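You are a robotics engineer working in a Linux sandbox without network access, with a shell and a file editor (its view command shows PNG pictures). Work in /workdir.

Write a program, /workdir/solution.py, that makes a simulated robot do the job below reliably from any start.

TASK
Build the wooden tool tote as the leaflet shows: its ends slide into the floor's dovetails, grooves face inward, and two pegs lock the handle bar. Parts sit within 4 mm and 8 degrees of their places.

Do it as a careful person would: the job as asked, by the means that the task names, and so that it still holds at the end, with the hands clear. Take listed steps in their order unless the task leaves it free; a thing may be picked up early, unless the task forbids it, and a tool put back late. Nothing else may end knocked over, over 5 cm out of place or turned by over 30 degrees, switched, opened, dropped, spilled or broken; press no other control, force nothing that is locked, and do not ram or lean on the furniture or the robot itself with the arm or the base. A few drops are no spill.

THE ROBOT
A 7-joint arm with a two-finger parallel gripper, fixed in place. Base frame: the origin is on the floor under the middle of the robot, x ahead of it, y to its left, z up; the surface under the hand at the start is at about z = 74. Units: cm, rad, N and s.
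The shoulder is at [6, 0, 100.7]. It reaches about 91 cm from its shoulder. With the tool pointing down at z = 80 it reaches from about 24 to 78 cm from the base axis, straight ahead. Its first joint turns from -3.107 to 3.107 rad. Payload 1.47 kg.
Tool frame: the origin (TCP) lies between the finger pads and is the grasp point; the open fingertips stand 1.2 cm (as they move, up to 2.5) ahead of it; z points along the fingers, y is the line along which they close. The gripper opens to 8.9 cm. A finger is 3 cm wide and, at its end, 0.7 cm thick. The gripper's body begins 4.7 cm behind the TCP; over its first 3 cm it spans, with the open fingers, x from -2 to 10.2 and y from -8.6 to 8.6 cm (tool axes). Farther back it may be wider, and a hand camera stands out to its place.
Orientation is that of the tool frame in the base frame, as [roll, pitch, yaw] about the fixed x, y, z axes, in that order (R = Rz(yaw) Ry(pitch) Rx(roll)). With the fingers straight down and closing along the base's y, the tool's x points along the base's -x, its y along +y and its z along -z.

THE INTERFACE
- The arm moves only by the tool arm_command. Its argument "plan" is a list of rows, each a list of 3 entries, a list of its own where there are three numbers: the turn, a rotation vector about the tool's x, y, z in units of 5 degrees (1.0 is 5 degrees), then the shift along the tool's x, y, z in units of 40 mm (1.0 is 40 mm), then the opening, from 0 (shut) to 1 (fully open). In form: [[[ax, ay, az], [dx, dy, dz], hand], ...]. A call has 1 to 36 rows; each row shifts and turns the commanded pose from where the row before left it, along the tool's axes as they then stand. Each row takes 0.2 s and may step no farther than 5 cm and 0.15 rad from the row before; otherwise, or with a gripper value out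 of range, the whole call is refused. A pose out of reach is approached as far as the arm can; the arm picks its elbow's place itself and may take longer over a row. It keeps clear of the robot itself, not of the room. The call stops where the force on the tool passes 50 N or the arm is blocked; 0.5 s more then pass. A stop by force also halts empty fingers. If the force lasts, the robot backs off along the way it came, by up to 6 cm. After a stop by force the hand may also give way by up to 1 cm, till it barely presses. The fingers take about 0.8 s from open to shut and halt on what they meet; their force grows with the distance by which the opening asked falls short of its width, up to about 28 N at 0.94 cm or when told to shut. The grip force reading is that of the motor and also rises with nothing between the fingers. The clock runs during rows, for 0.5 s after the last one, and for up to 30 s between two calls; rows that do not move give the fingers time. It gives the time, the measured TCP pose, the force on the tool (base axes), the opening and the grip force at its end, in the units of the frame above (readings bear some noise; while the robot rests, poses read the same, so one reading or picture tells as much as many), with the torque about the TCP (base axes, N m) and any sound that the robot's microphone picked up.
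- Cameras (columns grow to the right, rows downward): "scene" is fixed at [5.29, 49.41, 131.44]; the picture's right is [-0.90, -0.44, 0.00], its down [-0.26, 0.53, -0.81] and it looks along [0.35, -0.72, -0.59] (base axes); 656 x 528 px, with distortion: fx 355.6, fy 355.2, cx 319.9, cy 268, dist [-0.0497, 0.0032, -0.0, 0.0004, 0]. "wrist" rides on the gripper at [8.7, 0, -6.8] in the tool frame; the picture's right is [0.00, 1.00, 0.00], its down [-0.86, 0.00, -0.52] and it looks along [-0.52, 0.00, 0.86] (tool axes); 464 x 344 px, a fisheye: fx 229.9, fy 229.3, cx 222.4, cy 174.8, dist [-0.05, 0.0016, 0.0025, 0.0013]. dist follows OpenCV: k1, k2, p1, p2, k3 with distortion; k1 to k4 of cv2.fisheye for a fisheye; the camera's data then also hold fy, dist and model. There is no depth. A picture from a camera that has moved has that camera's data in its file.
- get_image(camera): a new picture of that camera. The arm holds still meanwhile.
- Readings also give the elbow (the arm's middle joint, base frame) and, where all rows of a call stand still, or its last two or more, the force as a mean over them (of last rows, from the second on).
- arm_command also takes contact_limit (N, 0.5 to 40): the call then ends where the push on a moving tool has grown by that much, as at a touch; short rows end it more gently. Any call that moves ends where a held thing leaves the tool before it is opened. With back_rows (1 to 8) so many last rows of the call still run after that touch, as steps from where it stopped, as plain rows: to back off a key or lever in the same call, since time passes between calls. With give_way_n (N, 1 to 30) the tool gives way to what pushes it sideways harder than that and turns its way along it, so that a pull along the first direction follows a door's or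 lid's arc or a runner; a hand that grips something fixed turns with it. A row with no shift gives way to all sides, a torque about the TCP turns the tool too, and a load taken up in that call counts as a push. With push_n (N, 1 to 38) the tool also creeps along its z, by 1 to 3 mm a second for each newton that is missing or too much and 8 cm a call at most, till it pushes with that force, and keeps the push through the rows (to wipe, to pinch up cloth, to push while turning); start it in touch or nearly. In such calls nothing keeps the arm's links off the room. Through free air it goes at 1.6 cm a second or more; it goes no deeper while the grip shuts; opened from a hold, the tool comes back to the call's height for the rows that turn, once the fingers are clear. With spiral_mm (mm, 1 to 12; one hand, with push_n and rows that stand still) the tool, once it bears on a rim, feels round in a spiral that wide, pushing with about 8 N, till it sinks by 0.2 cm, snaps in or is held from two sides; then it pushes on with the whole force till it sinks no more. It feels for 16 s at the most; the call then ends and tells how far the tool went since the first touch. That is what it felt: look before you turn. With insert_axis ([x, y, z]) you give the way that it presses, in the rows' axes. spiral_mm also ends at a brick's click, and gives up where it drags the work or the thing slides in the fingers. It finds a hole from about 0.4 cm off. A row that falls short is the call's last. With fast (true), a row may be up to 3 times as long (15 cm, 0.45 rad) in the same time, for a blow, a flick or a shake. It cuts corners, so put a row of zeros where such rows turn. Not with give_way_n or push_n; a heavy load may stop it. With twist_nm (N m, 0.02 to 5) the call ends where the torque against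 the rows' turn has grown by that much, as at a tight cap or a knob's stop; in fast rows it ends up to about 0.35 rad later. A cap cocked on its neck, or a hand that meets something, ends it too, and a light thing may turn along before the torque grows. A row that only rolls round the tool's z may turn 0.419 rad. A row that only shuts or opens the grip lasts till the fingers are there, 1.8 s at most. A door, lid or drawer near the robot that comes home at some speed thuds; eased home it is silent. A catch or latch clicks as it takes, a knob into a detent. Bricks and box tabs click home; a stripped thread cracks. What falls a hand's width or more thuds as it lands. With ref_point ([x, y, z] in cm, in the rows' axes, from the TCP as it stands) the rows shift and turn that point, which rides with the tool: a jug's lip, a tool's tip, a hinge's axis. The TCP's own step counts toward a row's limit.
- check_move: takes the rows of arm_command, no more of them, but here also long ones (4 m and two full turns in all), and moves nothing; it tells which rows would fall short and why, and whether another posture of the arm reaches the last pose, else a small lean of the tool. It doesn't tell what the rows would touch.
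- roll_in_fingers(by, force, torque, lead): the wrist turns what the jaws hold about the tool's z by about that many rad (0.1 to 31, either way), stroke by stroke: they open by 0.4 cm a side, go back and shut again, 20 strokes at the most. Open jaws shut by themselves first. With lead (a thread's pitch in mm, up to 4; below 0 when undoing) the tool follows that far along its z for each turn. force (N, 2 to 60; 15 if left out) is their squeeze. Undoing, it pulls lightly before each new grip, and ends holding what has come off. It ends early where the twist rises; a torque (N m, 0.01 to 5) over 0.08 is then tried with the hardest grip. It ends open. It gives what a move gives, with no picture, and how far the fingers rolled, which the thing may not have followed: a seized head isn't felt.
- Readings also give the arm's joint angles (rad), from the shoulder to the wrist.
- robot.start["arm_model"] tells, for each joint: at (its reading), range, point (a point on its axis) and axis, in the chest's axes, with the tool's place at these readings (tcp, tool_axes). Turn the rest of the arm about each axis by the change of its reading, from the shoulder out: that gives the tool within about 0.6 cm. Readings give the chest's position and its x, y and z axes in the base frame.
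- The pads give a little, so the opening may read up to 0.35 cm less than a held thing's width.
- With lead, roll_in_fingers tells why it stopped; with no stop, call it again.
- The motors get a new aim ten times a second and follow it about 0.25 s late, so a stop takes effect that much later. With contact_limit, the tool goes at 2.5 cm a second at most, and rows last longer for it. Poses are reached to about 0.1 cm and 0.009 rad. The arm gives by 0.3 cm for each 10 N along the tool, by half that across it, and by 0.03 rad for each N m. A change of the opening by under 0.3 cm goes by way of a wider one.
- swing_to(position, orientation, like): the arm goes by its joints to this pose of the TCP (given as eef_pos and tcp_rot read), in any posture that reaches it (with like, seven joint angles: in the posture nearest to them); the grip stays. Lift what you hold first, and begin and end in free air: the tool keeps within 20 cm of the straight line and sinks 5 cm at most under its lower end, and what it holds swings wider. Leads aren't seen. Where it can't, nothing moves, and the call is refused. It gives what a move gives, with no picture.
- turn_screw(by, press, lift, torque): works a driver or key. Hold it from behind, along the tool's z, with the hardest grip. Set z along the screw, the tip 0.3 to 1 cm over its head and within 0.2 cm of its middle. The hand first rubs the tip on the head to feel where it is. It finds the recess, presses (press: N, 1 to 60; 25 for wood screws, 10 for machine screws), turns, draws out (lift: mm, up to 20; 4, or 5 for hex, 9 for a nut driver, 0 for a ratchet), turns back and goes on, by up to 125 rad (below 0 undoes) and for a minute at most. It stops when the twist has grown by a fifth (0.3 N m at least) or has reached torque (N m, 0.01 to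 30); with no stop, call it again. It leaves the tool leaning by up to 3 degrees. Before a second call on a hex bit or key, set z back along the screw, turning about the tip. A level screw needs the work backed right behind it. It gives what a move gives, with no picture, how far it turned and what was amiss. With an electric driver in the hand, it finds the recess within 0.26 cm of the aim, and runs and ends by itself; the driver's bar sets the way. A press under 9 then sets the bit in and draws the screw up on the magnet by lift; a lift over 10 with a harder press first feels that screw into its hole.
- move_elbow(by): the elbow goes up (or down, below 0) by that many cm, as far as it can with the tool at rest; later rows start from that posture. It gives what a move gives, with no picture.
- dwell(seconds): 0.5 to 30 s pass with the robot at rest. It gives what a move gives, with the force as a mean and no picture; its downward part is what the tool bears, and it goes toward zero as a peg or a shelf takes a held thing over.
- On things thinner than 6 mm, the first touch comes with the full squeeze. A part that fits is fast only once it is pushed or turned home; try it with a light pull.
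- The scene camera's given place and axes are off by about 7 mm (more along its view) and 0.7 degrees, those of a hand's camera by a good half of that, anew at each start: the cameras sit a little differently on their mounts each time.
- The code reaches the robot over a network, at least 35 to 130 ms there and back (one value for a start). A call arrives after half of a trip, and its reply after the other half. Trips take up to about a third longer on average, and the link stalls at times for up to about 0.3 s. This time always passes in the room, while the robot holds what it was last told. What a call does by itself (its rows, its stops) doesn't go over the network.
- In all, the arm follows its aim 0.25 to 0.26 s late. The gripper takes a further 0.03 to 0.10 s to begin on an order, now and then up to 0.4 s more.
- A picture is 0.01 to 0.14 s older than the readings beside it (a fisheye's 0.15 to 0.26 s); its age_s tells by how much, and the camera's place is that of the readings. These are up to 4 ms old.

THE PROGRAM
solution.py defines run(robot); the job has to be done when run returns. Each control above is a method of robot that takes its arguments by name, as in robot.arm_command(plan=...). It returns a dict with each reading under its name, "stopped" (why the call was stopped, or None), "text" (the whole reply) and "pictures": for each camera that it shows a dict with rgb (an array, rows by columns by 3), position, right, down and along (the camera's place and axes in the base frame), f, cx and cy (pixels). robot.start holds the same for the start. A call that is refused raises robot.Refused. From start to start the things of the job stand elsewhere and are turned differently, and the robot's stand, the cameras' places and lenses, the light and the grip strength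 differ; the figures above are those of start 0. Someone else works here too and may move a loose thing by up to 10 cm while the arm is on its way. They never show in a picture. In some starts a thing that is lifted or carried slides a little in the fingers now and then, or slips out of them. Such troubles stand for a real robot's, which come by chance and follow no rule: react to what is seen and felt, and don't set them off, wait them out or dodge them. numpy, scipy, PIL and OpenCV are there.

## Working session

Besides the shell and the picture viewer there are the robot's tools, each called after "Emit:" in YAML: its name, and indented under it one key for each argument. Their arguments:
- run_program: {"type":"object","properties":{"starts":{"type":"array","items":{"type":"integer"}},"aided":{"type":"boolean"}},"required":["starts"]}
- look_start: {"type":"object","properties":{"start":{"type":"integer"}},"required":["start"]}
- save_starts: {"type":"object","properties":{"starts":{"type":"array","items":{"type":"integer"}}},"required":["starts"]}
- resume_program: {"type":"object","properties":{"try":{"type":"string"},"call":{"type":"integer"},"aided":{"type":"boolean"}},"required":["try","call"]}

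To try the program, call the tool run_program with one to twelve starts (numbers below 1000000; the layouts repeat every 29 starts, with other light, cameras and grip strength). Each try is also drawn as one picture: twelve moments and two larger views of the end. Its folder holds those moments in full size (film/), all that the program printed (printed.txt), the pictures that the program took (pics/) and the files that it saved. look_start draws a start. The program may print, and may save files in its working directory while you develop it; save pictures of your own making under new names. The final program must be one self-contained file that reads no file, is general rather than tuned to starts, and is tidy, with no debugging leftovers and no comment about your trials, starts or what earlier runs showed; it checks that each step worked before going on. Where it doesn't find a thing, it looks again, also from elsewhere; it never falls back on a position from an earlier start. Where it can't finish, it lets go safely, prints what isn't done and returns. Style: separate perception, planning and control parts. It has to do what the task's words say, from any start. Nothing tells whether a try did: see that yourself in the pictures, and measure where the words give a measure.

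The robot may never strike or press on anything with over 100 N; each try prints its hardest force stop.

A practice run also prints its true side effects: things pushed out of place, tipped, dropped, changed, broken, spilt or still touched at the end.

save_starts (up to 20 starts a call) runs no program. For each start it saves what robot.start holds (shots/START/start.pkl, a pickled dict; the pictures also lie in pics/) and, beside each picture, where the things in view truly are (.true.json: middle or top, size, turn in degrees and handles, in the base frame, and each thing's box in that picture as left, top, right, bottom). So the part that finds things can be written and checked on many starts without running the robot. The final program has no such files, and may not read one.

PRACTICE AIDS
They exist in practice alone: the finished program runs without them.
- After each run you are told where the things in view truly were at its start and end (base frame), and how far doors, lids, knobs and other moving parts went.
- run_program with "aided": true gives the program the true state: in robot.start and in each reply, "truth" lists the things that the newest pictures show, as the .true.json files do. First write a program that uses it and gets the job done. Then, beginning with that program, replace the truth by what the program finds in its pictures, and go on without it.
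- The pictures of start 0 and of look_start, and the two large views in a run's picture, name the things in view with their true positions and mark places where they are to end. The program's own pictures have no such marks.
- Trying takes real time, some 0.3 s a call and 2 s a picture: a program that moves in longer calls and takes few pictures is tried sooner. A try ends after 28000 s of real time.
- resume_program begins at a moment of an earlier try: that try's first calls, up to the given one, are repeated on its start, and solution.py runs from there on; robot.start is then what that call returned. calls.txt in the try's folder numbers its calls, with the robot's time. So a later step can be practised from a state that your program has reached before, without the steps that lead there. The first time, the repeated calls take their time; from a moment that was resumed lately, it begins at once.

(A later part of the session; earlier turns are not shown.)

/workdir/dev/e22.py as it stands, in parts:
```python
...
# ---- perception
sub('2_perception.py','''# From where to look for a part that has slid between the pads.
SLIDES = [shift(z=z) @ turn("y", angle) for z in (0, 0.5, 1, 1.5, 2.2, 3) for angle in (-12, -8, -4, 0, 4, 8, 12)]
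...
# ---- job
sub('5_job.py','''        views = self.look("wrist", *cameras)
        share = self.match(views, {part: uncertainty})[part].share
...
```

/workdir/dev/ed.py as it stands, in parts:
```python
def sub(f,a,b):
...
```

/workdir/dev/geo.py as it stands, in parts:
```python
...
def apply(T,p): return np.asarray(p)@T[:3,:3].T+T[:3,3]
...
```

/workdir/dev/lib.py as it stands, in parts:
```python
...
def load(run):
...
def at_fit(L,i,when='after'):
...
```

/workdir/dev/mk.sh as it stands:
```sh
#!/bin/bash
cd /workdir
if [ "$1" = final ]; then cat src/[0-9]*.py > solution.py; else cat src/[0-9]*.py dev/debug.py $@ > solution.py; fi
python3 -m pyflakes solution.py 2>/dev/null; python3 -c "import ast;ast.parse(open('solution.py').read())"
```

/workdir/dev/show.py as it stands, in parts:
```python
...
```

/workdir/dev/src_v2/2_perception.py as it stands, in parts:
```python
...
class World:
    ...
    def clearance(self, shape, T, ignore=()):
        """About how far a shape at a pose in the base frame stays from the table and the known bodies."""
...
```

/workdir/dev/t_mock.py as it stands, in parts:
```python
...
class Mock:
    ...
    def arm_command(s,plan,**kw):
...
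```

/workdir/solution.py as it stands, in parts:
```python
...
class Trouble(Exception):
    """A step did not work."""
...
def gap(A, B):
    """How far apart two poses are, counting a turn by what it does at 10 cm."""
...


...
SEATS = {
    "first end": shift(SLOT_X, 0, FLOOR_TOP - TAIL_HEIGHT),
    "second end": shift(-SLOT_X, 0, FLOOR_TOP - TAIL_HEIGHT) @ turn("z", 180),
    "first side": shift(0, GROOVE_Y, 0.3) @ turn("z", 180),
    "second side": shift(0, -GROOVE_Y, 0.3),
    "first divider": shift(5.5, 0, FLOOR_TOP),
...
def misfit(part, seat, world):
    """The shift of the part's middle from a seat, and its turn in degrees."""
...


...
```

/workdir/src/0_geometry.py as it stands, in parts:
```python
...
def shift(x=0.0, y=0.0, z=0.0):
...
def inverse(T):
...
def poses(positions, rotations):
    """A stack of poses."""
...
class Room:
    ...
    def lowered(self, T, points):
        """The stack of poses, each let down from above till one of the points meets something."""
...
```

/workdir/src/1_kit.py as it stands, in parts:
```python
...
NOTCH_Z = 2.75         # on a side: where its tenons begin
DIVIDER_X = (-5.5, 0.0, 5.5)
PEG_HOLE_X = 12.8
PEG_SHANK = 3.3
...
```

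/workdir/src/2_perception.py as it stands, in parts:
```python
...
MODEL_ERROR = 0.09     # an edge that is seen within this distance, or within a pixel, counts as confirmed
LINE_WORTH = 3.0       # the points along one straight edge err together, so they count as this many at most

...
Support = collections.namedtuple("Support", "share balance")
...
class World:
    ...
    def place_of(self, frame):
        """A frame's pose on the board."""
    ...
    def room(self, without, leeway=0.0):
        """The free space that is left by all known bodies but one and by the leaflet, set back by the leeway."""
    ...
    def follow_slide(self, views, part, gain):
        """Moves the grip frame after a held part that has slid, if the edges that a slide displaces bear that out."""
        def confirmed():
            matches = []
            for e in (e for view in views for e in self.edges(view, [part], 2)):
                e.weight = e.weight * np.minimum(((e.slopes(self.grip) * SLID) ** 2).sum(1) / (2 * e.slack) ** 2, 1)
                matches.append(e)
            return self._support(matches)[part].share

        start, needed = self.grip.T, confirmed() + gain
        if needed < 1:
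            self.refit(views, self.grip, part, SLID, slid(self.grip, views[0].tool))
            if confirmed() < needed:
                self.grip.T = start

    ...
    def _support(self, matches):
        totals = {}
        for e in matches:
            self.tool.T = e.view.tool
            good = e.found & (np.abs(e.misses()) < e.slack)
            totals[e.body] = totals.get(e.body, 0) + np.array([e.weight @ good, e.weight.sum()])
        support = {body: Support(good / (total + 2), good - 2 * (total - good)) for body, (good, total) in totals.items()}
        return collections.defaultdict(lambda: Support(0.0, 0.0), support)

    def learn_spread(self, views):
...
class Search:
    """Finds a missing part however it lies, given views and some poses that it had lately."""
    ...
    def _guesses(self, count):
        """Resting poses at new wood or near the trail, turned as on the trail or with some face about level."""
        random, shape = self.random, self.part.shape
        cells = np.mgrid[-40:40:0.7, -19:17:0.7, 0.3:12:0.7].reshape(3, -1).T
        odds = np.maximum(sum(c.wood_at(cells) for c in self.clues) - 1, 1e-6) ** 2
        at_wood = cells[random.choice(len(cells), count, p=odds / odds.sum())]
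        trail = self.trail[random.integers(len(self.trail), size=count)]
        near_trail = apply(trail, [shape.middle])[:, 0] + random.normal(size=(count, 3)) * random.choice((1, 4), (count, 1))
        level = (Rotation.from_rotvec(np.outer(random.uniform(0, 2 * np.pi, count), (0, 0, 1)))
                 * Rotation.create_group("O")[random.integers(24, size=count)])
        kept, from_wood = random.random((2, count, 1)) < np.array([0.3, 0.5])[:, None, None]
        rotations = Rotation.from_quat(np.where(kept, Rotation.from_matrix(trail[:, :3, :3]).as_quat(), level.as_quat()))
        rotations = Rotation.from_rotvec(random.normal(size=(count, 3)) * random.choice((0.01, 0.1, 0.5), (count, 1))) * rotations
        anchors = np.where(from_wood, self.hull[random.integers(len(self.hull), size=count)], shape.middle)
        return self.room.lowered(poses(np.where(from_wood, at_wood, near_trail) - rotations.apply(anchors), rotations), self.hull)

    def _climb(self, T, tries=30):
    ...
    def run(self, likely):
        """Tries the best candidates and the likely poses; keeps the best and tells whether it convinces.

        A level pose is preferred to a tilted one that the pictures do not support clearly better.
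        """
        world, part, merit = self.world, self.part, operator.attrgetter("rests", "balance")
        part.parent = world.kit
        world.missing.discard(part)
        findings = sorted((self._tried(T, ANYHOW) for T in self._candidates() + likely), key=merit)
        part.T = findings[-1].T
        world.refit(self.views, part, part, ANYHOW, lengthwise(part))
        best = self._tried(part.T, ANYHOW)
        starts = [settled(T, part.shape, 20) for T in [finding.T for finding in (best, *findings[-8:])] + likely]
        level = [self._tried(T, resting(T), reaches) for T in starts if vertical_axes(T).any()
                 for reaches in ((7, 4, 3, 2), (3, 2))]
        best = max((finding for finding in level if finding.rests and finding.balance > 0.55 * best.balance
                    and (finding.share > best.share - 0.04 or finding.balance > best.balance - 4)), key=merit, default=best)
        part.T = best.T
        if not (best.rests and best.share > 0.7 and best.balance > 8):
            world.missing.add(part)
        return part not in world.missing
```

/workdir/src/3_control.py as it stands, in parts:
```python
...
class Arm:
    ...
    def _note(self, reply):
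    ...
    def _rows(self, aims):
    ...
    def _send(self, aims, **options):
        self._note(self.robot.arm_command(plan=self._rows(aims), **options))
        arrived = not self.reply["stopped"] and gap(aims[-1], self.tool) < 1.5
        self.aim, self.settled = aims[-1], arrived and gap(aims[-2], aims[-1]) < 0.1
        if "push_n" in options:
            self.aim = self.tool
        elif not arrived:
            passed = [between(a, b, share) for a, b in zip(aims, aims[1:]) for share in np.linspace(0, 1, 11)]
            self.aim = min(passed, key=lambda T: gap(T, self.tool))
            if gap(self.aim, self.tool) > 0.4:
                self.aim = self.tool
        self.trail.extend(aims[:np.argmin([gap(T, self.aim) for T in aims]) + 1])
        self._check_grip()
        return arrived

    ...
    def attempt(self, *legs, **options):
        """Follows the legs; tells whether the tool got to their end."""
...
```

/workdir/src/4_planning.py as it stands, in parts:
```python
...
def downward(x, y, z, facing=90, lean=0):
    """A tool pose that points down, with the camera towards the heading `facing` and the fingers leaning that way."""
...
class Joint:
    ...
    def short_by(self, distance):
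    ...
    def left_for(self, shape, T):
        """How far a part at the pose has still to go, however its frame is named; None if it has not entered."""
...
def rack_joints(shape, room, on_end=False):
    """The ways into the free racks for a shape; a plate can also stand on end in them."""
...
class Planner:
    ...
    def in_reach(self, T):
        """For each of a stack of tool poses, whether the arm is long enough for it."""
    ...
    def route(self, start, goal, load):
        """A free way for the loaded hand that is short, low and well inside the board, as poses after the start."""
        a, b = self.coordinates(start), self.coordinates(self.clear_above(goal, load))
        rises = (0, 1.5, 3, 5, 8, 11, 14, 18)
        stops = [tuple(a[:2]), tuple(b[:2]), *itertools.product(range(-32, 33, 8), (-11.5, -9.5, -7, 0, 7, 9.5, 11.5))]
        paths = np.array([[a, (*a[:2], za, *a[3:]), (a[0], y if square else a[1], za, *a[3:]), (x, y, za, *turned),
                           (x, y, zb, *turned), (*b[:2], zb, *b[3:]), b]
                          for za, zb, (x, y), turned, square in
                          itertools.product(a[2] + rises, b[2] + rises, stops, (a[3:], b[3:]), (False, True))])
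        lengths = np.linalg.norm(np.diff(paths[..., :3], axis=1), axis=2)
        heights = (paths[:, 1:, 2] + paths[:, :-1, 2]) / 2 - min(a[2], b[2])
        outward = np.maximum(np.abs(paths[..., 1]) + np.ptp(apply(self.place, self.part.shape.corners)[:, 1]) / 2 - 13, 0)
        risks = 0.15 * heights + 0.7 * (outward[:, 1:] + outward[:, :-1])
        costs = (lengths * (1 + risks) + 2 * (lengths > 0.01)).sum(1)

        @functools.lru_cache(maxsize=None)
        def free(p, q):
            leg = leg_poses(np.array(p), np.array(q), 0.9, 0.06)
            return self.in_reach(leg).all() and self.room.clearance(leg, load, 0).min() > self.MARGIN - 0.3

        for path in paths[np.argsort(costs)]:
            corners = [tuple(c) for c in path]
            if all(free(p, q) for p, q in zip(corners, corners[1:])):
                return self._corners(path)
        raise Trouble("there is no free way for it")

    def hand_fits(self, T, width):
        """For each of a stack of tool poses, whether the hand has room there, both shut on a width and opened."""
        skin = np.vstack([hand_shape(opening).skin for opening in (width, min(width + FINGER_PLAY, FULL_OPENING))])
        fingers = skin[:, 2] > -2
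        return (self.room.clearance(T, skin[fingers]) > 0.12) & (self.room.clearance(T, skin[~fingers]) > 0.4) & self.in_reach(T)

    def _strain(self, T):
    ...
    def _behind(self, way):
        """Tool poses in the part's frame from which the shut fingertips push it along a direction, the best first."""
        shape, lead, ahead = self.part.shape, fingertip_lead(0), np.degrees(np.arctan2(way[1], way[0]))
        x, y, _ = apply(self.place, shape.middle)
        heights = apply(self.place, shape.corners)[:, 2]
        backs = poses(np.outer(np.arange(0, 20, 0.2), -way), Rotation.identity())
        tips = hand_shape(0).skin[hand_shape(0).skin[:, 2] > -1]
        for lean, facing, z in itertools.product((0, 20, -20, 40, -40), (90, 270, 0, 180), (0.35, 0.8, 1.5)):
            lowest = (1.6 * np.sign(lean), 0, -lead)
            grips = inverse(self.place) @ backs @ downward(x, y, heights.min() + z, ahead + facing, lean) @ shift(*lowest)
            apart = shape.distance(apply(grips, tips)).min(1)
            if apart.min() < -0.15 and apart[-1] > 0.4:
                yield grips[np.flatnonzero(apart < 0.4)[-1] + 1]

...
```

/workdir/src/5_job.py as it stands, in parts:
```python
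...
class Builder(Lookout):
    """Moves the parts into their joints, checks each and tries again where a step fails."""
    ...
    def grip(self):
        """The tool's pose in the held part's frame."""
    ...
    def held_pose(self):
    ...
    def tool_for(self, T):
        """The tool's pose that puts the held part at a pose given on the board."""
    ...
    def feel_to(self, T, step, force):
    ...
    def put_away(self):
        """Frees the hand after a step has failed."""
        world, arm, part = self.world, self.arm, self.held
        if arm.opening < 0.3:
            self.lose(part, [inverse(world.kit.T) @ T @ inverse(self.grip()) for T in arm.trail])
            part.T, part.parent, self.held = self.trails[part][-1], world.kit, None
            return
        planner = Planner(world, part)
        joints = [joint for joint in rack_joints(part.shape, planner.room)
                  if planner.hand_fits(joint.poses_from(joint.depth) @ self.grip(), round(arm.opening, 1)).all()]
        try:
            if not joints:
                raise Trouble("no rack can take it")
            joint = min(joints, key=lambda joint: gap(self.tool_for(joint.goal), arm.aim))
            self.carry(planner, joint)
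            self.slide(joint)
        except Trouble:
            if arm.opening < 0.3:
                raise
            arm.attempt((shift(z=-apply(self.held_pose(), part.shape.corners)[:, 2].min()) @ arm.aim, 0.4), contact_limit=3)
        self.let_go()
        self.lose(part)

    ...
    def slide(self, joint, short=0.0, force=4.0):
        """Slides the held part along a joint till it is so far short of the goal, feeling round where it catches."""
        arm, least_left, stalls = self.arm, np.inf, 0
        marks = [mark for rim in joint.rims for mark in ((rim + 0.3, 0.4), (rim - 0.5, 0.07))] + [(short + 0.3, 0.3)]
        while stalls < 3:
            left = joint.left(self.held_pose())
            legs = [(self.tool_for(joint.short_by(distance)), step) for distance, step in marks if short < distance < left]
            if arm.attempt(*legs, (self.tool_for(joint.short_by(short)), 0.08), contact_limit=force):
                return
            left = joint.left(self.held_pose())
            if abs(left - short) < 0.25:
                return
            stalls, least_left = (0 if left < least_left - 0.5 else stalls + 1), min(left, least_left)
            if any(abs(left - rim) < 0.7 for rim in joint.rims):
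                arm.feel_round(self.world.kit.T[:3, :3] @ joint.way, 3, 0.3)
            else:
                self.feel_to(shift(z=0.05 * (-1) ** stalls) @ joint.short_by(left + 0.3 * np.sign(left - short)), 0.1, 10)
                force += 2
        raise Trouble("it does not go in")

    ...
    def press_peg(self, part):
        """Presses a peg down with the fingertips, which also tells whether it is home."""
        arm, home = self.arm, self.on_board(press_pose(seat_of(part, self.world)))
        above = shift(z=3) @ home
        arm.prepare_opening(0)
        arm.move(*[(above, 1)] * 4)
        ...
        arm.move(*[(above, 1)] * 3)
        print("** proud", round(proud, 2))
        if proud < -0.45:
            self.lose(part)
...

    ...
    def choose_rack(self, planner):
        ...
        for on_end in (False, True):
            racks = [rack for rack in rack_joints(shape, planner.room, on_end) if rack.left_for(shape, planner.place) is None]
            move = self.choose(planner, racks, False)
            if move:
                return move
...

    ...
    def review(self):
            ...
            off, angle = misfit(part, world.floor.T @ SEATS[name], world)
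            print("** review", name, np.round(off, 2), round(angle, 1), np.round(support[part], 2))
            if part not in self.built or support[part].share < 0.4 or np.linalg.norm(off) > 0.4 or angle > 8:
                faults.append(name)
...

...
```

```bash
cd /workdir; grep -l "first end TAKEN" runs/025_*/out.txt;  grep -h -B3 -A9 "end TAKEN" runs/025_*/out.txt | sed -E 's/ +/ /g' | cut -c1-220 | head -40; grep -h "slide.*end" runs/025_*/out.txt | sed -E 's/ +/ /g'
```

```text
runs/025_start39/out.txt
 26 64.6 carry<advance n12 at [ 11.47 -10.91 14.22] e[ -0.03 -0.10 0.13 | 0 1 -0] F [ 1. -0.7 -0.9] M [-0.04 0.01 -0.01] w 1.20 co=4 
 fit#25 check_hold kit[ -0.03 -0.03 -0.02 | 0 0 -0] grip[ 0.09 0.01 0.10 | 0 -0 -0] first end [ -0.00 -10.79 1.62 | -1 0 -0] s0.93 b101 floor s0.98 fit s0.91
 ** refit first end [ -0.03 0.00 0.19 | 0 -2 -0] s0.97 b116 3.8s
 ** slide first end TAKEN truth off [-0.02 0.13 0.28] foot/top [0.24 0.22]
 29 71.3 fit_end<join n9 at [ 11.48 -10.89 12.96] e[ -0.01 0.02 0.08 | -5 1 -0] F [ 0.1 0.1 -1.2] M [ 0.02 -0.01 0.02] w 1.20 co=4 
 30 77.8 slide<fit_end n36 at [11.49 -5.47 12.96] e[ -0.00 -2.38 0.08 | 4 2 1] F [-0.7 0.6 -2.5] M [ 0.08 0.05 -0.05] w 1.20 co=5 stopped in row 29: TOUCH 
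 31 79.0 feel_to<slide n3 at [11.47 -5.7 12.91] e[ -0.02 0.01 -0.02 | 14 0 -1] F [-0.5 4.6 -5.5] M [ 0.41 0. -0.06] w 1.20 co=10 
 32 83.8 slide<fit_end n21 at [11.52 -0.72 12.97] e[ 0.03 -0.25 0.09 | -6 1 -0] F [ 0.1 -2.5 -2.8] M [-0.23 0.05 0.04] w 1.20 co=7 
 fit#27 fit_end kit[ 0.01 0.05 0.01 | -0 0 0] grip[ 0.01 0.01 0.29 | 1 -6 -0] first end [ 0.02 -0.88 0.16 | -10 1 1] s0.92 b81 floor s0.75 fit s0.89
 34 87.4 feel_to<ease_home n14 at [11.53 0.02 12.94] e[ 0.05 0.02 0.07 | -1 3 1] F [-0.1 -0.7 -3.1] M [-0.06 0.03 0.02] w 1.20 co=8 
 35 90.0 let_go<join n9 at [11.47 0.13 20.05] e[ -0.01 0.12 0.18 | -1 3 1] F [ 1. -0.1 0.1] M [0. 0. 0.02] w 2.53 
 fit#30 inspect kit[ 0.01 -0.01 -0.02 | 0 0 0] first end [ -0.00 -0.13 -0.00 | 0 1 4] s0.91 b79 floor s0.93 fit s0.94
** choose second end exact w1.2 (-26.7 -7.0 11.6 f91 t0,0) -> (-11.5 -0.0 12.6 f90 t0,-0) checks 1 0.4s
--
 45 115.3 carry<advance n11 at [-11.54 -10.56 14.2 ] e[ -0.05 0.07 0.12 | -0 -1 0] F [ 0.6 -0.6 -1.7] M [-0. -0. -0.01] w 1.19 co=4 
 fit#35 check_hold kit[ 0.01 -0.01 -0.00 | -0 -0 0] grip[ -0.09 0.01 0.09 | 1 -4 -0] second end [ -0.03 -10.63 1.60 | 0 -0 2] s0.89 b80 floor s0.97 fit s0.96
 ** refit second end [ -0.04 -0.00 0.18 | 0 0 -0] s0.98 b108 2.5s
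 ** slide second end TAKEN truth off [0. 0. 0.12] foot/top [0.18 0.17]
 48 120.6 fit_end<join n9 at [-11.6 -10.58 12.89] e[ -0.09 -0.04 0.03 | 0 1 3] F [-0. 0.3 -0.9] M [-0.02 0.02 -0.01] w 1.19 co=4 
 49 128.4 slide<fit_end n36 at [-11.53 -2.9 12.81] e[ -0.02 0.00 -0.05 | -9 1 1] F [-0. -3. -3.6] M [-0.26 0.01 0.01] w 1.19 co=5 
 50 131.4 slide<fit_end n12 at [-11.52 -0.34 12.91] e[ -0.01 -0.07 0.05 | -11 1 -1] F [-0.4 -3.5 -3.2] M [-0.29 0.04 -0.05] w 1.19 co=5 
 fit#37 fit_end kit[ -0.00 -0.01 0.04 | -0 0 -0] grip[ -0.14 0.02 0.27 | 2 -6 -0] second end [ -0.02 -0.64 0.09 | -11 1 1] s0.96 b92 floor s0.94 fit s0.94
 52 134.3 feel_to<ease_home n10 at [-11.5 0.12 12.82] e[ 0.02 -0.05 -0.04 | -1 1 0] F [-0.4 -4. -4.8] M [-0.43 -0.04 0.01] w 1.19 co=8 
 53 135.3 ease_home<fit_end n2 at [-11.5 0.13 12.82] e[ 0.02 -0.10 -0.04 | -1 1 0] F [ 0.3 -3.4 -4.7] M [-0.35 -0.01 -0.03] w 1.19 co=6 
 54 136.0 ease_home<fit_end n1 at [-11.53 0.22 12.8 ] e[ -0.02 -0.06 -0.06 | -1 -1 0] F [ 1.2 -4.9 -3.9] M [-0.35 -0.06 -0.01] w 1.19 co=6 
 55 136.8 ease_home<fit_end n1 at [-11.51 0.2 12.79] e[ 0.00 -0.03 -0.07 | 2 1 -1] F [-0.8 -2.5 -3.5] M [-0.26 -0.01 0. ] w 1.19 co=6 
 56 139.8 let_go<join n9 at [-11.53 0.28 19.96] e[ -0.02 0.05 0.10 | 7 -1 0] F [-0. -0.1 -0.9] M [ 0. -0. 0.01] w 2.57 
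 ** slide first end no truth off [ 0.08 -0.04 -0.09] foot/top [-0.04 -0.04]
 30 76.8 slide<fit_end n36 at [11.55 -2.83 12.65] e[ 0.04 0.10 0.08 | -0 -1 -2] F [ 0.1 -0.5 -0.9] M [-0.01 -0.05 0.01] w 1.20 co=5 
 31 79.6 slide<fit_end n11 at [11.53 -0.65 12.61] e[ 0.02 -0.11 0.04 | -0 -1 -2] F [-0.1 0.1 -1.2] M [-0.02 -0.02 0.01] w 1.20 co=5 
 ** slide second end no truth off [ 0.02 0.02 -0.1 ] foot/top [-0.04 -0.05]
 48 121.1 slide<fit_end n36 at [-11.47 -2.59 12.58] e[ -0.01 0.18 -0.01 | -1 3 -1] F [ 0.2 -0.2 -1.2] M [ 0.01 0.02 -0.01] w 1.21 co=5 
 49 123.9 slide<fit_end n11 at [-11.5 -0.35 12.56] e[ -0.04 0.03 -0.03 | -3 -1 -0] F [ 0.8 0.7 -1.2] M [-0.04 -0.04 0.04] w 1.21 co=5 
 ** slide first end no truth off [-0.05 0.02 -0. ] foot/top [0.06 0.04]
 30 79.1 slide<fit_end n36 at [11.46 -2.97 12.83] e[ -0.02 -0.03 0.05 | -2 3 1] F [ 0.6 0.8 -1.5] M [0.01 0.01 0.02] w 1.21 co=5 
 31 81.9 slide<fit_end n11 at [11.46 -0.49 12.81] e[ -0.02 0.05 0.03 | -2 -1 -0] F [-0.1 0.3 -1.9] M [-0.02 0.05 0. ] w 1.21 co=5 
 ** slide second end no truth off [-0. 0.03 0.07] foot/top [0.03 0.02]
 49 123.8 slide<fit_end n36 at [-11.58 -2.64 12.5 ] e[ -0.08 0.18 -0.01 | -0 -1 -2] F [ 0.1 -0.8 -1.5] M [-0.04 -0.11 0.04] w 1.21 co=5 
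 50 126.6 slide<fit_end n11 at [-11.5 -0.44 12.6 ] e[ 0.01 -0.02 0.09 | -3 2 -4] F [ 0.4 -1.8 -2.6] M [-0.16 -0.03 -0.01] w 1.21 co=5 
 ** slide first end TAKEN truth off [-0.02 0.13 0.28] foot/top [0.24 0.22]
 30 77.8 slide<fit_end n36 at [11.49 -5.47 12.96] e[ -0.00 -2.38 0.08 | 4 2 1] F [-0.7 0.6 -2.5] M [ 0.08 0.05 -0.05] w 1.20 co=5 stopped in row 29: TOUCH 
 32 83.8 slide<fit_end n21 at [11.52 -0.72 12.97] e[ 0.03 -0.25 0.09 | -6 1 -0] F [ 0.1 -2.5 -2.8] M [-0.23 0.05 0.04] w 1.20 co=7 
 ** slide second end TAKEN truth off [0. 0. 0.12] foot/top [0.18 0.17]
 49 128.4 slide<fit_end n36 at [-11.53 -2.9 12.81] e[ -0.02 0.00 -0.05 | -9 1 1] F [-0. -3. -3.6] M [-0.26 0.01 0.01] w 1.19 co=5 
 50 131.4 slide<fit_end n12 at [-11.52 -0.34 12.91] e[ -0.01 -0.07 0.05 | -11 1 -1] F [-0.4 -3.5 -3.2] M [-0.29 0.04 -0.05] w 1.19 co=5 
 ** slide first end no truth off [-0.02 0.02 0.07] foot/top [0.14 0.02]
 30 80.6 slide<fit_end n36 at [11.47 -2.95 12.54] e[ -0.03 0.08 -0.04 | 2 -4 0] F [-0. -0.1 -0.8] M [ 0.03 -0.05 -0. ] w 1.20 co=5 
 31 83.6 slide<fit_end n12 at [11.45 -0.33 12.56] e[ -0.05 0.08 -0.03 | -0 -4 0] F [ 1. 0.1 -1.1] M [ 0.02 -0.06 0.02] w 1.20 co=5 
 ** slide second end no truth off [ 0.04 -0.01 0.05] foot/top [ 0.11 -0.01]
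 48 128.2 slide<fit_end n36 at [-11.49 -2.95 12.6 ] e[ 0.01 0.10 0.02 | 0 2 -2] F [-0. 0.3 -2.4] M [-0. 0.04 0. ] w 1.20 co=5 
 49 131.2 slide<fit_end n12 at [-11.48 -0.42 12.57] e[ 0.02 0.01 -0.01 | 0 2 -2] F [ 0.2 -0.8 -1.1] M [-0.01 -0.02 -0. ] w 1.20 co=5 
 ** slide first end no truth off [ 0.02 -0.01 -0.04] foot/top [0.03 0.01]
 30 78.6 slide<fit_end n36 at [11.45 -2.51 12.8 ] e[ -0.06 0.20 0.09 | -0 2 -2] F [ 0.1 -0.2 -1.6] M [-0.01 -0.05 0.02] w 1.20 co=5 
 31 81.4 slide<fit_end n11 at [11.44 -0.18 12.72] e[ -0.08 0.13 0.01 | -0 -0 0] F [ 0.4 -0.3 -0.2] M [ 0.05 -0.04 -0. ] w 1.20 co=5 
 ** slide second end no truth off [ 0. 0.03 -0.04] foot/top [ 0.02 -0.09]
 49 126.2 slide<fit_end n36 at [-11.52 -2.85 12.57] e[ -0.01 0.06 -0.06 | 0 1 -1] F [ 0.1 -0.4 0.1] M [ 0.05 -0.04 -0.01] w 1.19 co=5 
 50 128.4 slide<fit_end n11 at [-11.56 -0.89 12.57] e[ -0.05 -0.39 -0.06 | 0 -2 1] F [-0.1 0.3 -0.2] M [ 0.04 -0.02 0.01] w 1.19 co=5 stopped in row 8: TOUCH 
 52 131.6 slide<fit_end n6 at [-11.61 -0.58 12.61] e[ -0.10 -0.08 -0.02 | -2 -2 -1] F [ 0.8 0.1 -1.3] M [-0.04 -0.03 -0.05] w 1.19 co=7 
 ** slide first end no truth off [0.05 0.01 0.07] foot/top [0.03 0.02]
 30 76.5 slide<fit_end n36 at [11.61 -2.96 12.7 ] e[ 0.10 0.11 0.07 | 0 3 3] F [-0.9 -0.6 -1.4] M [-0. 0.1 0.02] w 1.21 co=5 
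 31 79.5 slide<fit_end n12 at [11.6 -0.55 12.72] e[ 0.10 -0.09 0.09 | 0 3 3] F [-0.1 0. -1.7] M [-0.02 0.05 -0.02] w 1.21 co=5 
 ** slide second end no truth off [-0.03 -0.01 0.01] foot/top [0.07 0.05]
 50 123.6 slide<fit_end n36 at [-11.59 -3.05 12.55] e[ -0.12 0.02 -0.03 | -1 -5 -1] F [ 2. -0.4 -0.4] M [-0.07 -0.07 0.03] w 1.21 co=5 
 51 126.5 slide<fit_end n12 at [-11.59 -0.4 12.55] e[ -0.11 0.05 -0.02 | -0 -5 -1] F [ 1.6 -1.1 -2. ] M [-0.02 -0.04 0.04] w 1.21 co=5 
```

```bash
cd /workdir; tail -qn 1 runs/025_*/out.txt; grep -h "slide " runs/025_start39/out.txt | grep truth | sed -E 's/ +/ /g'; cd dev; python3 show.py 25_39 ws 25,35
```

```text
kit [34.961 49.171 75.208] -45.04853738108303 mount [  0.46   0.08  -0.42 |  -2   -0    1] spread 0.3247319996472315 -0.01603832492242266 cpu 77.480102425
kit [35.014 42.098 75.166] -44.995041852198845 mount [ -0.39  -0.30  -0.55 |   1    3    9] spread 0.2766677695343766 -0.14787782999500257 cpu 86.625639316
kit [42.087 42.1   75.202] -44.996246946717946 mount [  0.09   0.06  -0.35 |  -7   -3   -1] spread 1.086521287516884 -0.41420292778249346 cpu 103.976576744
kit [44.499  0.056 75.124] -90.08121534534948 mount [ -0.07  -0.25  -0.07 |  -2    8   -2] spread 1.0994345283097076 0.4562865052504783 cpu 106.88797806
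kit [38.507 38.561 75.185] -45.04950677889915 mount [  0.58  -0.30  -0.17 |  -2   -0    3] spread 0.32735730095669124 0.20582741193802143 cpu 91.85632148
kit [38.496 38.566 75.169] -45.037060821359816 mount [ -0.05   0.25  -1.03 |  -2    6    3] spread 0.6426115184321973 0.12142974367152004 cpu 78.37288015
 ** slide first end TAKEN truth off [-0.02 0.13 0.28] foot/top [0.24 0.22]
 ** slide second end TAKEN truth off [0. 0. 0.12] foot/top [0.18 0.17]
 ** slide first side no truth off [ 0.03 -0.03 -0.02] foot/top [-0.08 -0.07]
 ** slide first side no truth off [-0.01 0.04 -0.01] foot/top [-0.06 -0.07]
 ** slide first side no truth off [ 0.02 0.05 -0.08] foot/top [-0.05 -0. ]
 ** slide second side no truth off [-0.02 0.01 -0.05] foot/top [-0.03 -0.06]
 ** slide second side no truth off [ 0.02 0.05 -0.1 ] foot/top [-0.09 -0.02]
 ** slide second side no truth off [ 0.04 -0.01 -0.12] foot/top [-0.1 -0.04]
 ** slide first divider no truth off [ 0.01 0.01 -0.02] foot/top [0.05 0.02]
 ** slide second divider no truth off [0.01 0.04 0.02] foot/top [-0.04 -0.01]
 ** slide third divider no truth off [0.03 0.07 0.05] foot/top [-0.01 0.02]
 ** slide handle bar no truth off [-0. 0.06 -0.04] foot/top [ 0.01 -0.09]
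 ** slide handle bar no truth off [-0.01 0.03 -0.01] foot/top [-0.01 0. ]
 ** slide handle bar no truth off [ 0.02 0. -0.06] foot/top [ 0.01 -0.03]
 ** slide handle bar no truth off [-0.05 0.03 0.04] foot/top [-0.03 0.01]
 ** slide handle bar no truth off [-0.01 -0.03 0.02] foot/top [0.04 0.01]
 ** slide handle bar no truth off [-0.02 0.04 0.01] foot/top [-0.03 -0.06]
 ** slide first peg no truth off [-0.01 0. 0.01] foot/top [0. 0.02]
 ** slide second peg no truth off [-0.01 -0.04 -0.01] foot/top [-0.03 -0. ]
```

View /workdir/dev/sheet.png

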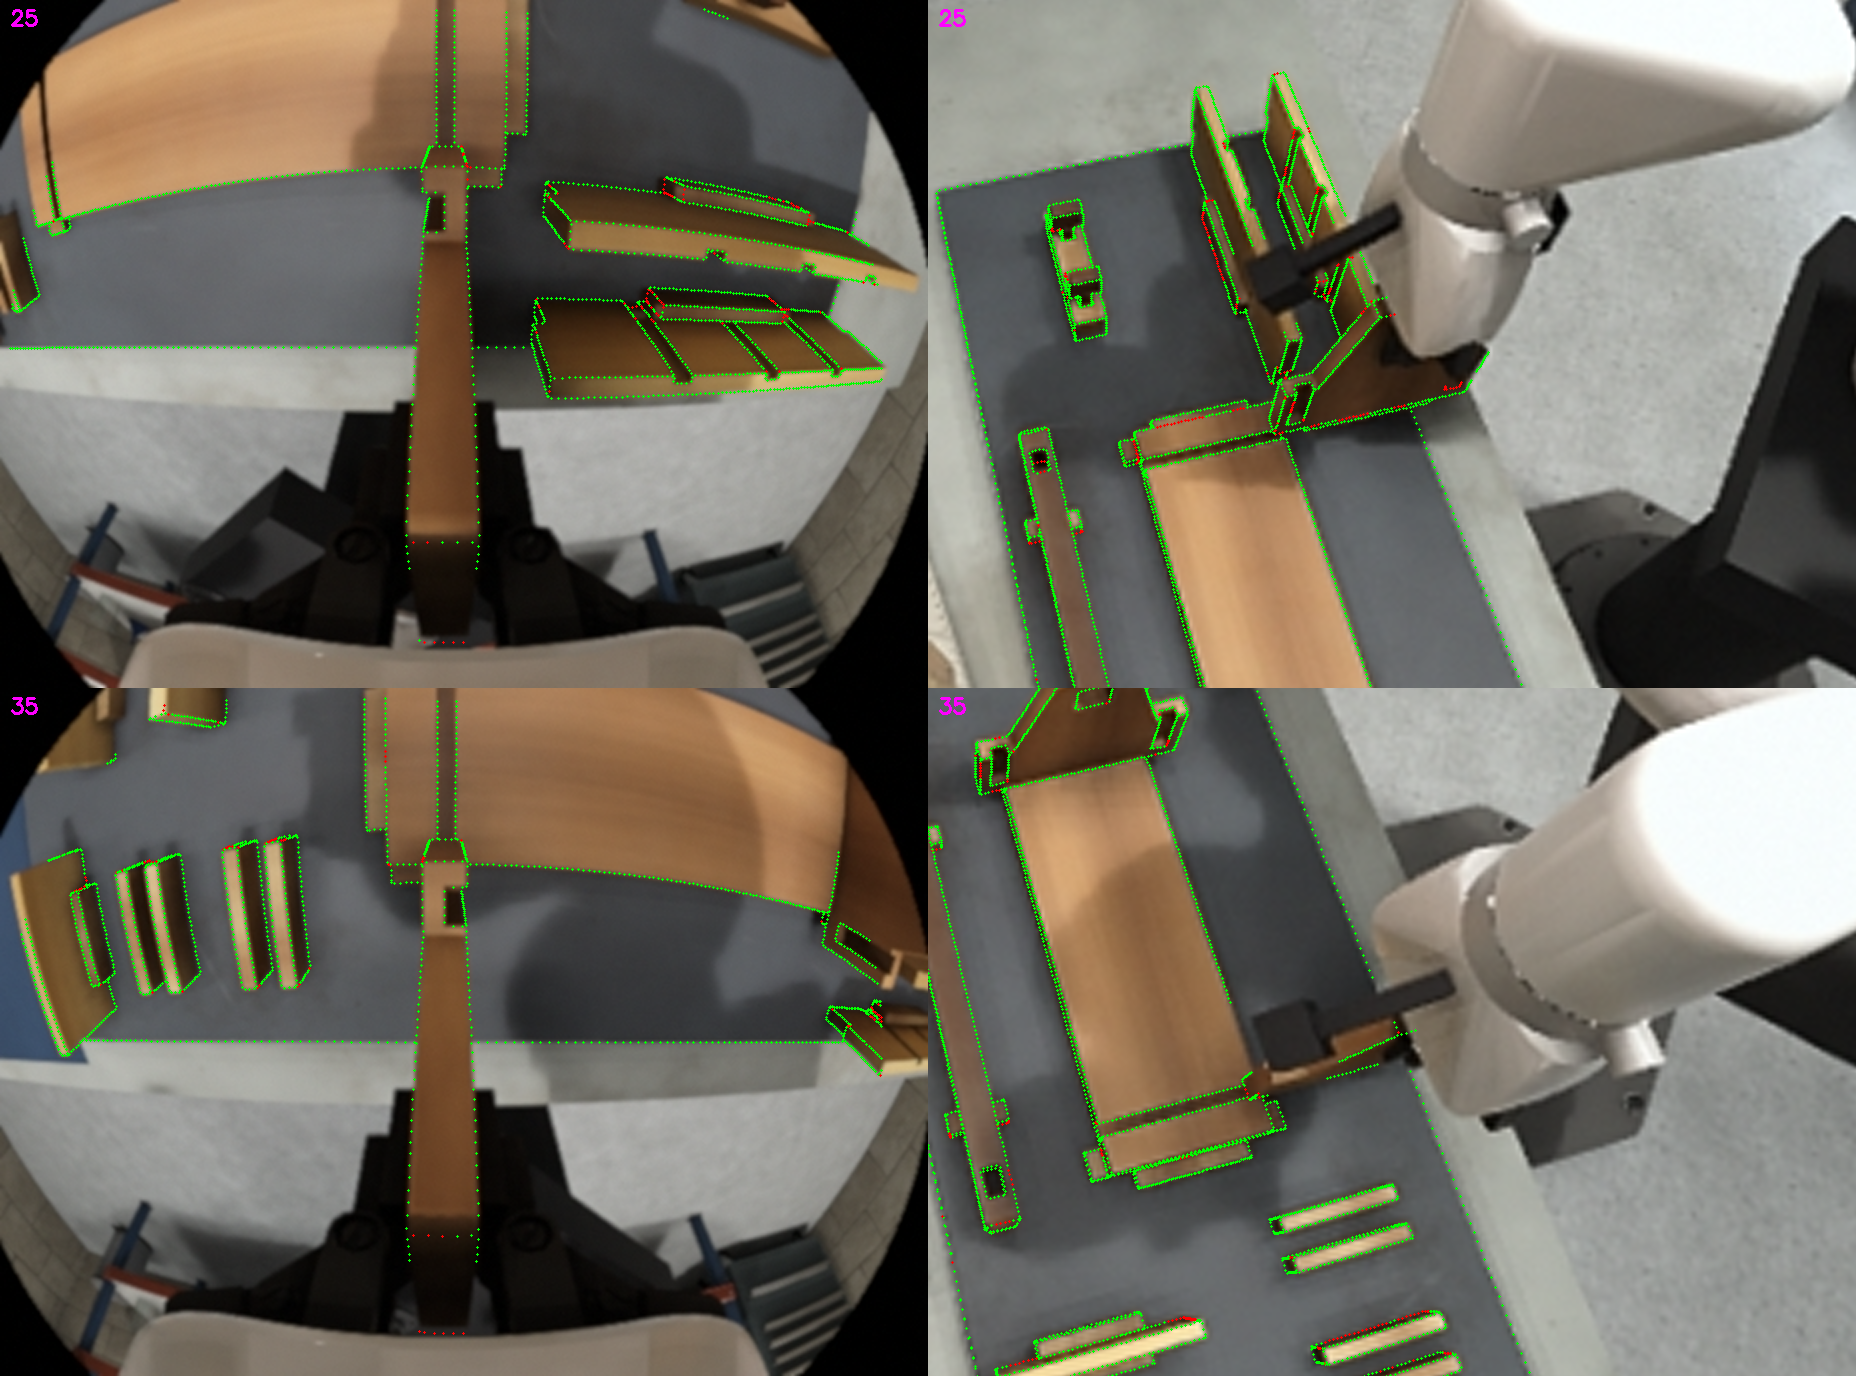

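```bash
cd /workdir/dev; python3 - <<'E'
from ed import sub
sub('2_perception.py','''            if confirmed() < needed:
''','''            if confirmed() < needed or gap(start, self.grip.T) < LEAST_SLIDE:
''')
sub('2_perception.py','''LINE_WORTH = 3.0 ''','''LEAST_SLIDE = 0.3      # a smaller slide in the fingers cannot be told from the parts' rounded corners
LINE_WORTH = 3.0 ''')
sub('5_job.py','''        print("** proud", round(proud, 2))
''','')
sub('5_job.py','''            print("** review", name, np.round(off, 2), round(angle, 1), np.round(support[part], 2))
''','')
sub('1_kit.py','''DIVIDER_X = (-5.5, 0.0, 5.5)
''','')
sub('3_control.py','''        self._note(self.robot.arm_command(plan=self._rows(aims), **options))
''','''        try:
            self._note(self.robot.arm_command(plan=self._rows(aims), **options))
        except self.robot.Refused as refusal:
            raise Trouble(f"a move was refused ({refusal})") from refusal
''')
E
cat >> debug.py <<'E'

_rv = Builder.review
def _rv2(self):
    f = _rv(self); w = self.world
    for name, part in w.parts.items():
        off, angle = misfit(part, w.floor.T @ SEATS[name], w); print('** review', name, np.round(off, 2), round(angle, 1))
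    return f
Builder.review = _rv2
E
./mk.sh final; cd ..; awk 'length>120{print FILENAME": "FNR": "length}' src/*.py; python3 - <<'E'
import ast,re
s=open('/workdir/solution.py').read(); t=ast.parse(s)
names=[n.id for a in t.body if isinstance(a,ast.Assign) for tg in a.targets for n in ast.walk(tg) if isinstance(n,ast.Name)]
names+=[n.name for n in ast.walk(t) if isinstance(n,(ast.FunctionDef,ast.ClassDef))]
names+=[n.attr for n in ast.walk(t) if isinstance(n,ast.Attribute) and isinstance(n.ctx,ast.Store)]
print([n for n in set(names) if len(re.findall(r'\b%s\b'%n,s))<2])
E
grep -n "^# =====" solution.py | head -20; grep -n -B4 "^# The kit and the hand\|^# Perception" solution.py
```

```text
src/2_perception.py: 344: 122
src/2_perception.py: 476: 124
src/2_perception.py: 480: 121
src/2_perception.py: 481: 130
src/2_perception.py: 483: 130
src/2_perception.py: 530: 124
src/4_planning.py: 311: 122
src/4_planning.py: 330: 129
src/4_planning.py: 410: 122
src/5_job.py: 259: 124
src/5_job.py: 271: 123
src/5_job.py: 281: 122
src/5_job.py: 381: 126
[]
24:# ======================================================================================
26:# ======================================================================================
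218:# ======================================================================================
220:# ======================================================================================
340:# ======================================================================================
342:# ======================================================================================
876:# ======================================================================================
878:# ======================================================================================
1007:# ======================================================================================
1009:# ======================================================================================
1475:# ======================================================================================
1477:# ======================================================================================
215-        T[:, 2, 3] += (ndimage.map_coordinates(tops, cells, order=0, mode="nearest") - moved[..., 2]).max(1)
216-        return T
217-
218-# ======================================================================================
219:# The kit and the hand
--
337-                   np.vstack([box(8.6, 9.4, -0.7, 0.7, -8.4, -8.4), box(3.4, 4.4, -0.7, 0.7, -13, -13)])]
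338-    return Shape(pieces, gap=0.6)
339-
340-# ======================================================================================
341:# Perception
```

```bash
cd /workdir/dev; sed -i '1i\\' ../src/1_kit.py ../src/2_perception.py; python3 - <<'E'
from ed import sub
P='2_perception.py'
sub(P,'''        support = {body: Support(good / (total + 2), good - 2 * (total - good)) for body, (good, total) in totals.items()}
        return collections.defaultdict(lambda: Support(0.0, 0.0), support)
''','''        support = collections.defaultdict(lambda: Support(0.0, 0.0))
        for body, (good, total) in totals.items():
            support[body] = Support(good / (total + 2), good - 2 * (total - good))
        return support
''')
sub(P,'''        near_trail = apply(trail, [shape.middle])[:, 0] + random.normal(size=(count, 3)) * random.choice((1, 4), (count, 1))
''','''        near_trail = apply(trail, [shape.middle])[:, 0] + scatter(1, 4)
''')
sub(P,'''        random, shape = self.random, self.part.shape
        cells''','''        random, shape = self.random, self.part.shape

        def scatter(*sizes):
            return random.normal(size=(count, 3)) * random.choice(sizes, (count, 1))

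        cells''')
sub(P,'''        rotations = Rotation.from_quat(np.where(kept, Rotation.from_matrix(trail[:, :3, :3]).as_quat(), level.as_quat()))
        rotations = Rotation.from_rotvec(random.normal(size=(count, 3)) * random.choice((0.01, 0.1, 0.5), (count, 1))) * rotations
''','''        rotations = Rotation.from_matrix(np.where(kept[..., None], trail[:, :3, :3], level.as_matrix()))
        rotations = Rotation.from_rotvec(scatter(0.01, 0.1, 0.5)) * rotations
''')
sub(P,'''        return self.room.lowered(poses(np.where(from_wood, at_wood, near_trail) - rotations.apply(anchors), rotations), self.hull)
''','''        positions = np.where(from_wood, at_wood, near_trail) - rotations.apply(anchors)
        return self.room.lowered(poses(positions, rotations), self.hull)
''')
sub(P,'''        best = max((finding for finding in level if finding.rests and finding.balance > 0.55 * best.balance
                    and (finding.share > best.share - 0.04 or finding.balance > best.balance - 4)), key=merit, default=best)
''','''        rivals = [finding for finding in level if finding.rests and finding.balance > 0.55 * best.balance
                  and (finding.share > best.share - 0.04 or finding.balance > best.balance - 4)]
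        best = max(rivals, key=merit, default=best)
''')
P='4_planning.py'
sub(P,'''        outward = np.maximum(np.abs(paths[..., 1]) + np.ptp(apply(self.place, self.part.shape.corners)[:, 1]) / 2 - 13, 0)
''','''        breadth = np.ptp(apply(self.place, self.part.shape.corners)[:, 1])
        outward = np.maximum(np.abs(paths[..., 1]) + breadth / 2 - 13, 0)
''')
sub(P,'''        return (self.room.clearance(T, skin[fingers]) > 0.12) & (self.room.clearance(T, skin[~fingers]) > 0.4) & self.in_reach(T)
''','''        return ((self.room.clearance(T, skin[fingers]) > 0.12) & (self.room.clearance(T, skin[~fingers]) > 0.4)
                & self.in_reach(T))
''')
sub(P,'''            lowest = (1.6 * np.sign(lean), 0, -lead)
            grips = inverse(self.place) @ backs @ downward(x, y, heights.min() + z, ahead + facing, lean) @ shift(*lowest)
''','''            tool = downward(x, y, heights.min() + z, ahead + facing, lean) @ shift(1.6 * np.sign(lean), 0, -lead)
            grips = inverse(self.place) @ backs @ tool
''')
P='5_job.py'
sub(P,'''            arm.attempt((shift(z=-apply(self.held_pose(), part.shape.corners)[:, 2].min()) @ arm.aim, 0.4), contact_limit=3)
''','''            height = apply(self.held_pose(), part.shape.corners)[:, 2].min()
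            arm.attempt((shift(z=-height) @ arm.aim, 0.4), contact_limit=3)
''')
sub(P,'''            legs = [(self.tool_for(joint.short_by(distance)), step) for distance, step in marks if short < distance < left]
''','''            legs = [(self.tool_for(joint.short_by(mark)), step) for mark, step in marks if short < mark < left]
''')
sub(P,'''                self.feel_to(shift(z=0.05 * (-1) ** stalls) @ joint.short_by(left + 0.3 * np.sign(left - short)), 0.1, 10)
''','''                back = joint.short_by(left + 0.3 * np.sign(left - short))
                self.feel_to(shift(z=0.05 * (-1) ** stalls) @ back, 0.1, 10)
''')
sub(P,'''            racks = [rack for rack in rack_joints(shape, planner.room, on_end) if rack.left_for(shape, planner.place) is None]
''','''            racks = [rack for rack in rack_joints(shape, planner.room, on_end)
                     if rack.left_for(shape, planner.place) is None]
''')
E
cd ..; awk 'length>120{print FILENAME": "FNR": "length}' src/*.py; cp -r src dev/src_026; dev/mk.sh; python3 -m pycodestyle --max-line-length=120 src/*.py 2>&1 | head -5; cd dev; python3 - <<'E'
from lib import *
L=load('25_39'); w,V=at_fit(L,len(L)-1); p=w.parts['first divider']; T=w.place_of(p); w.missing.add(p)
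print(Search(w,p,V,[T]).run([T]), gap(T,p.T))
E
```

```text
python3.13: No module named pycodestyle
True 0.23339989382871001
```

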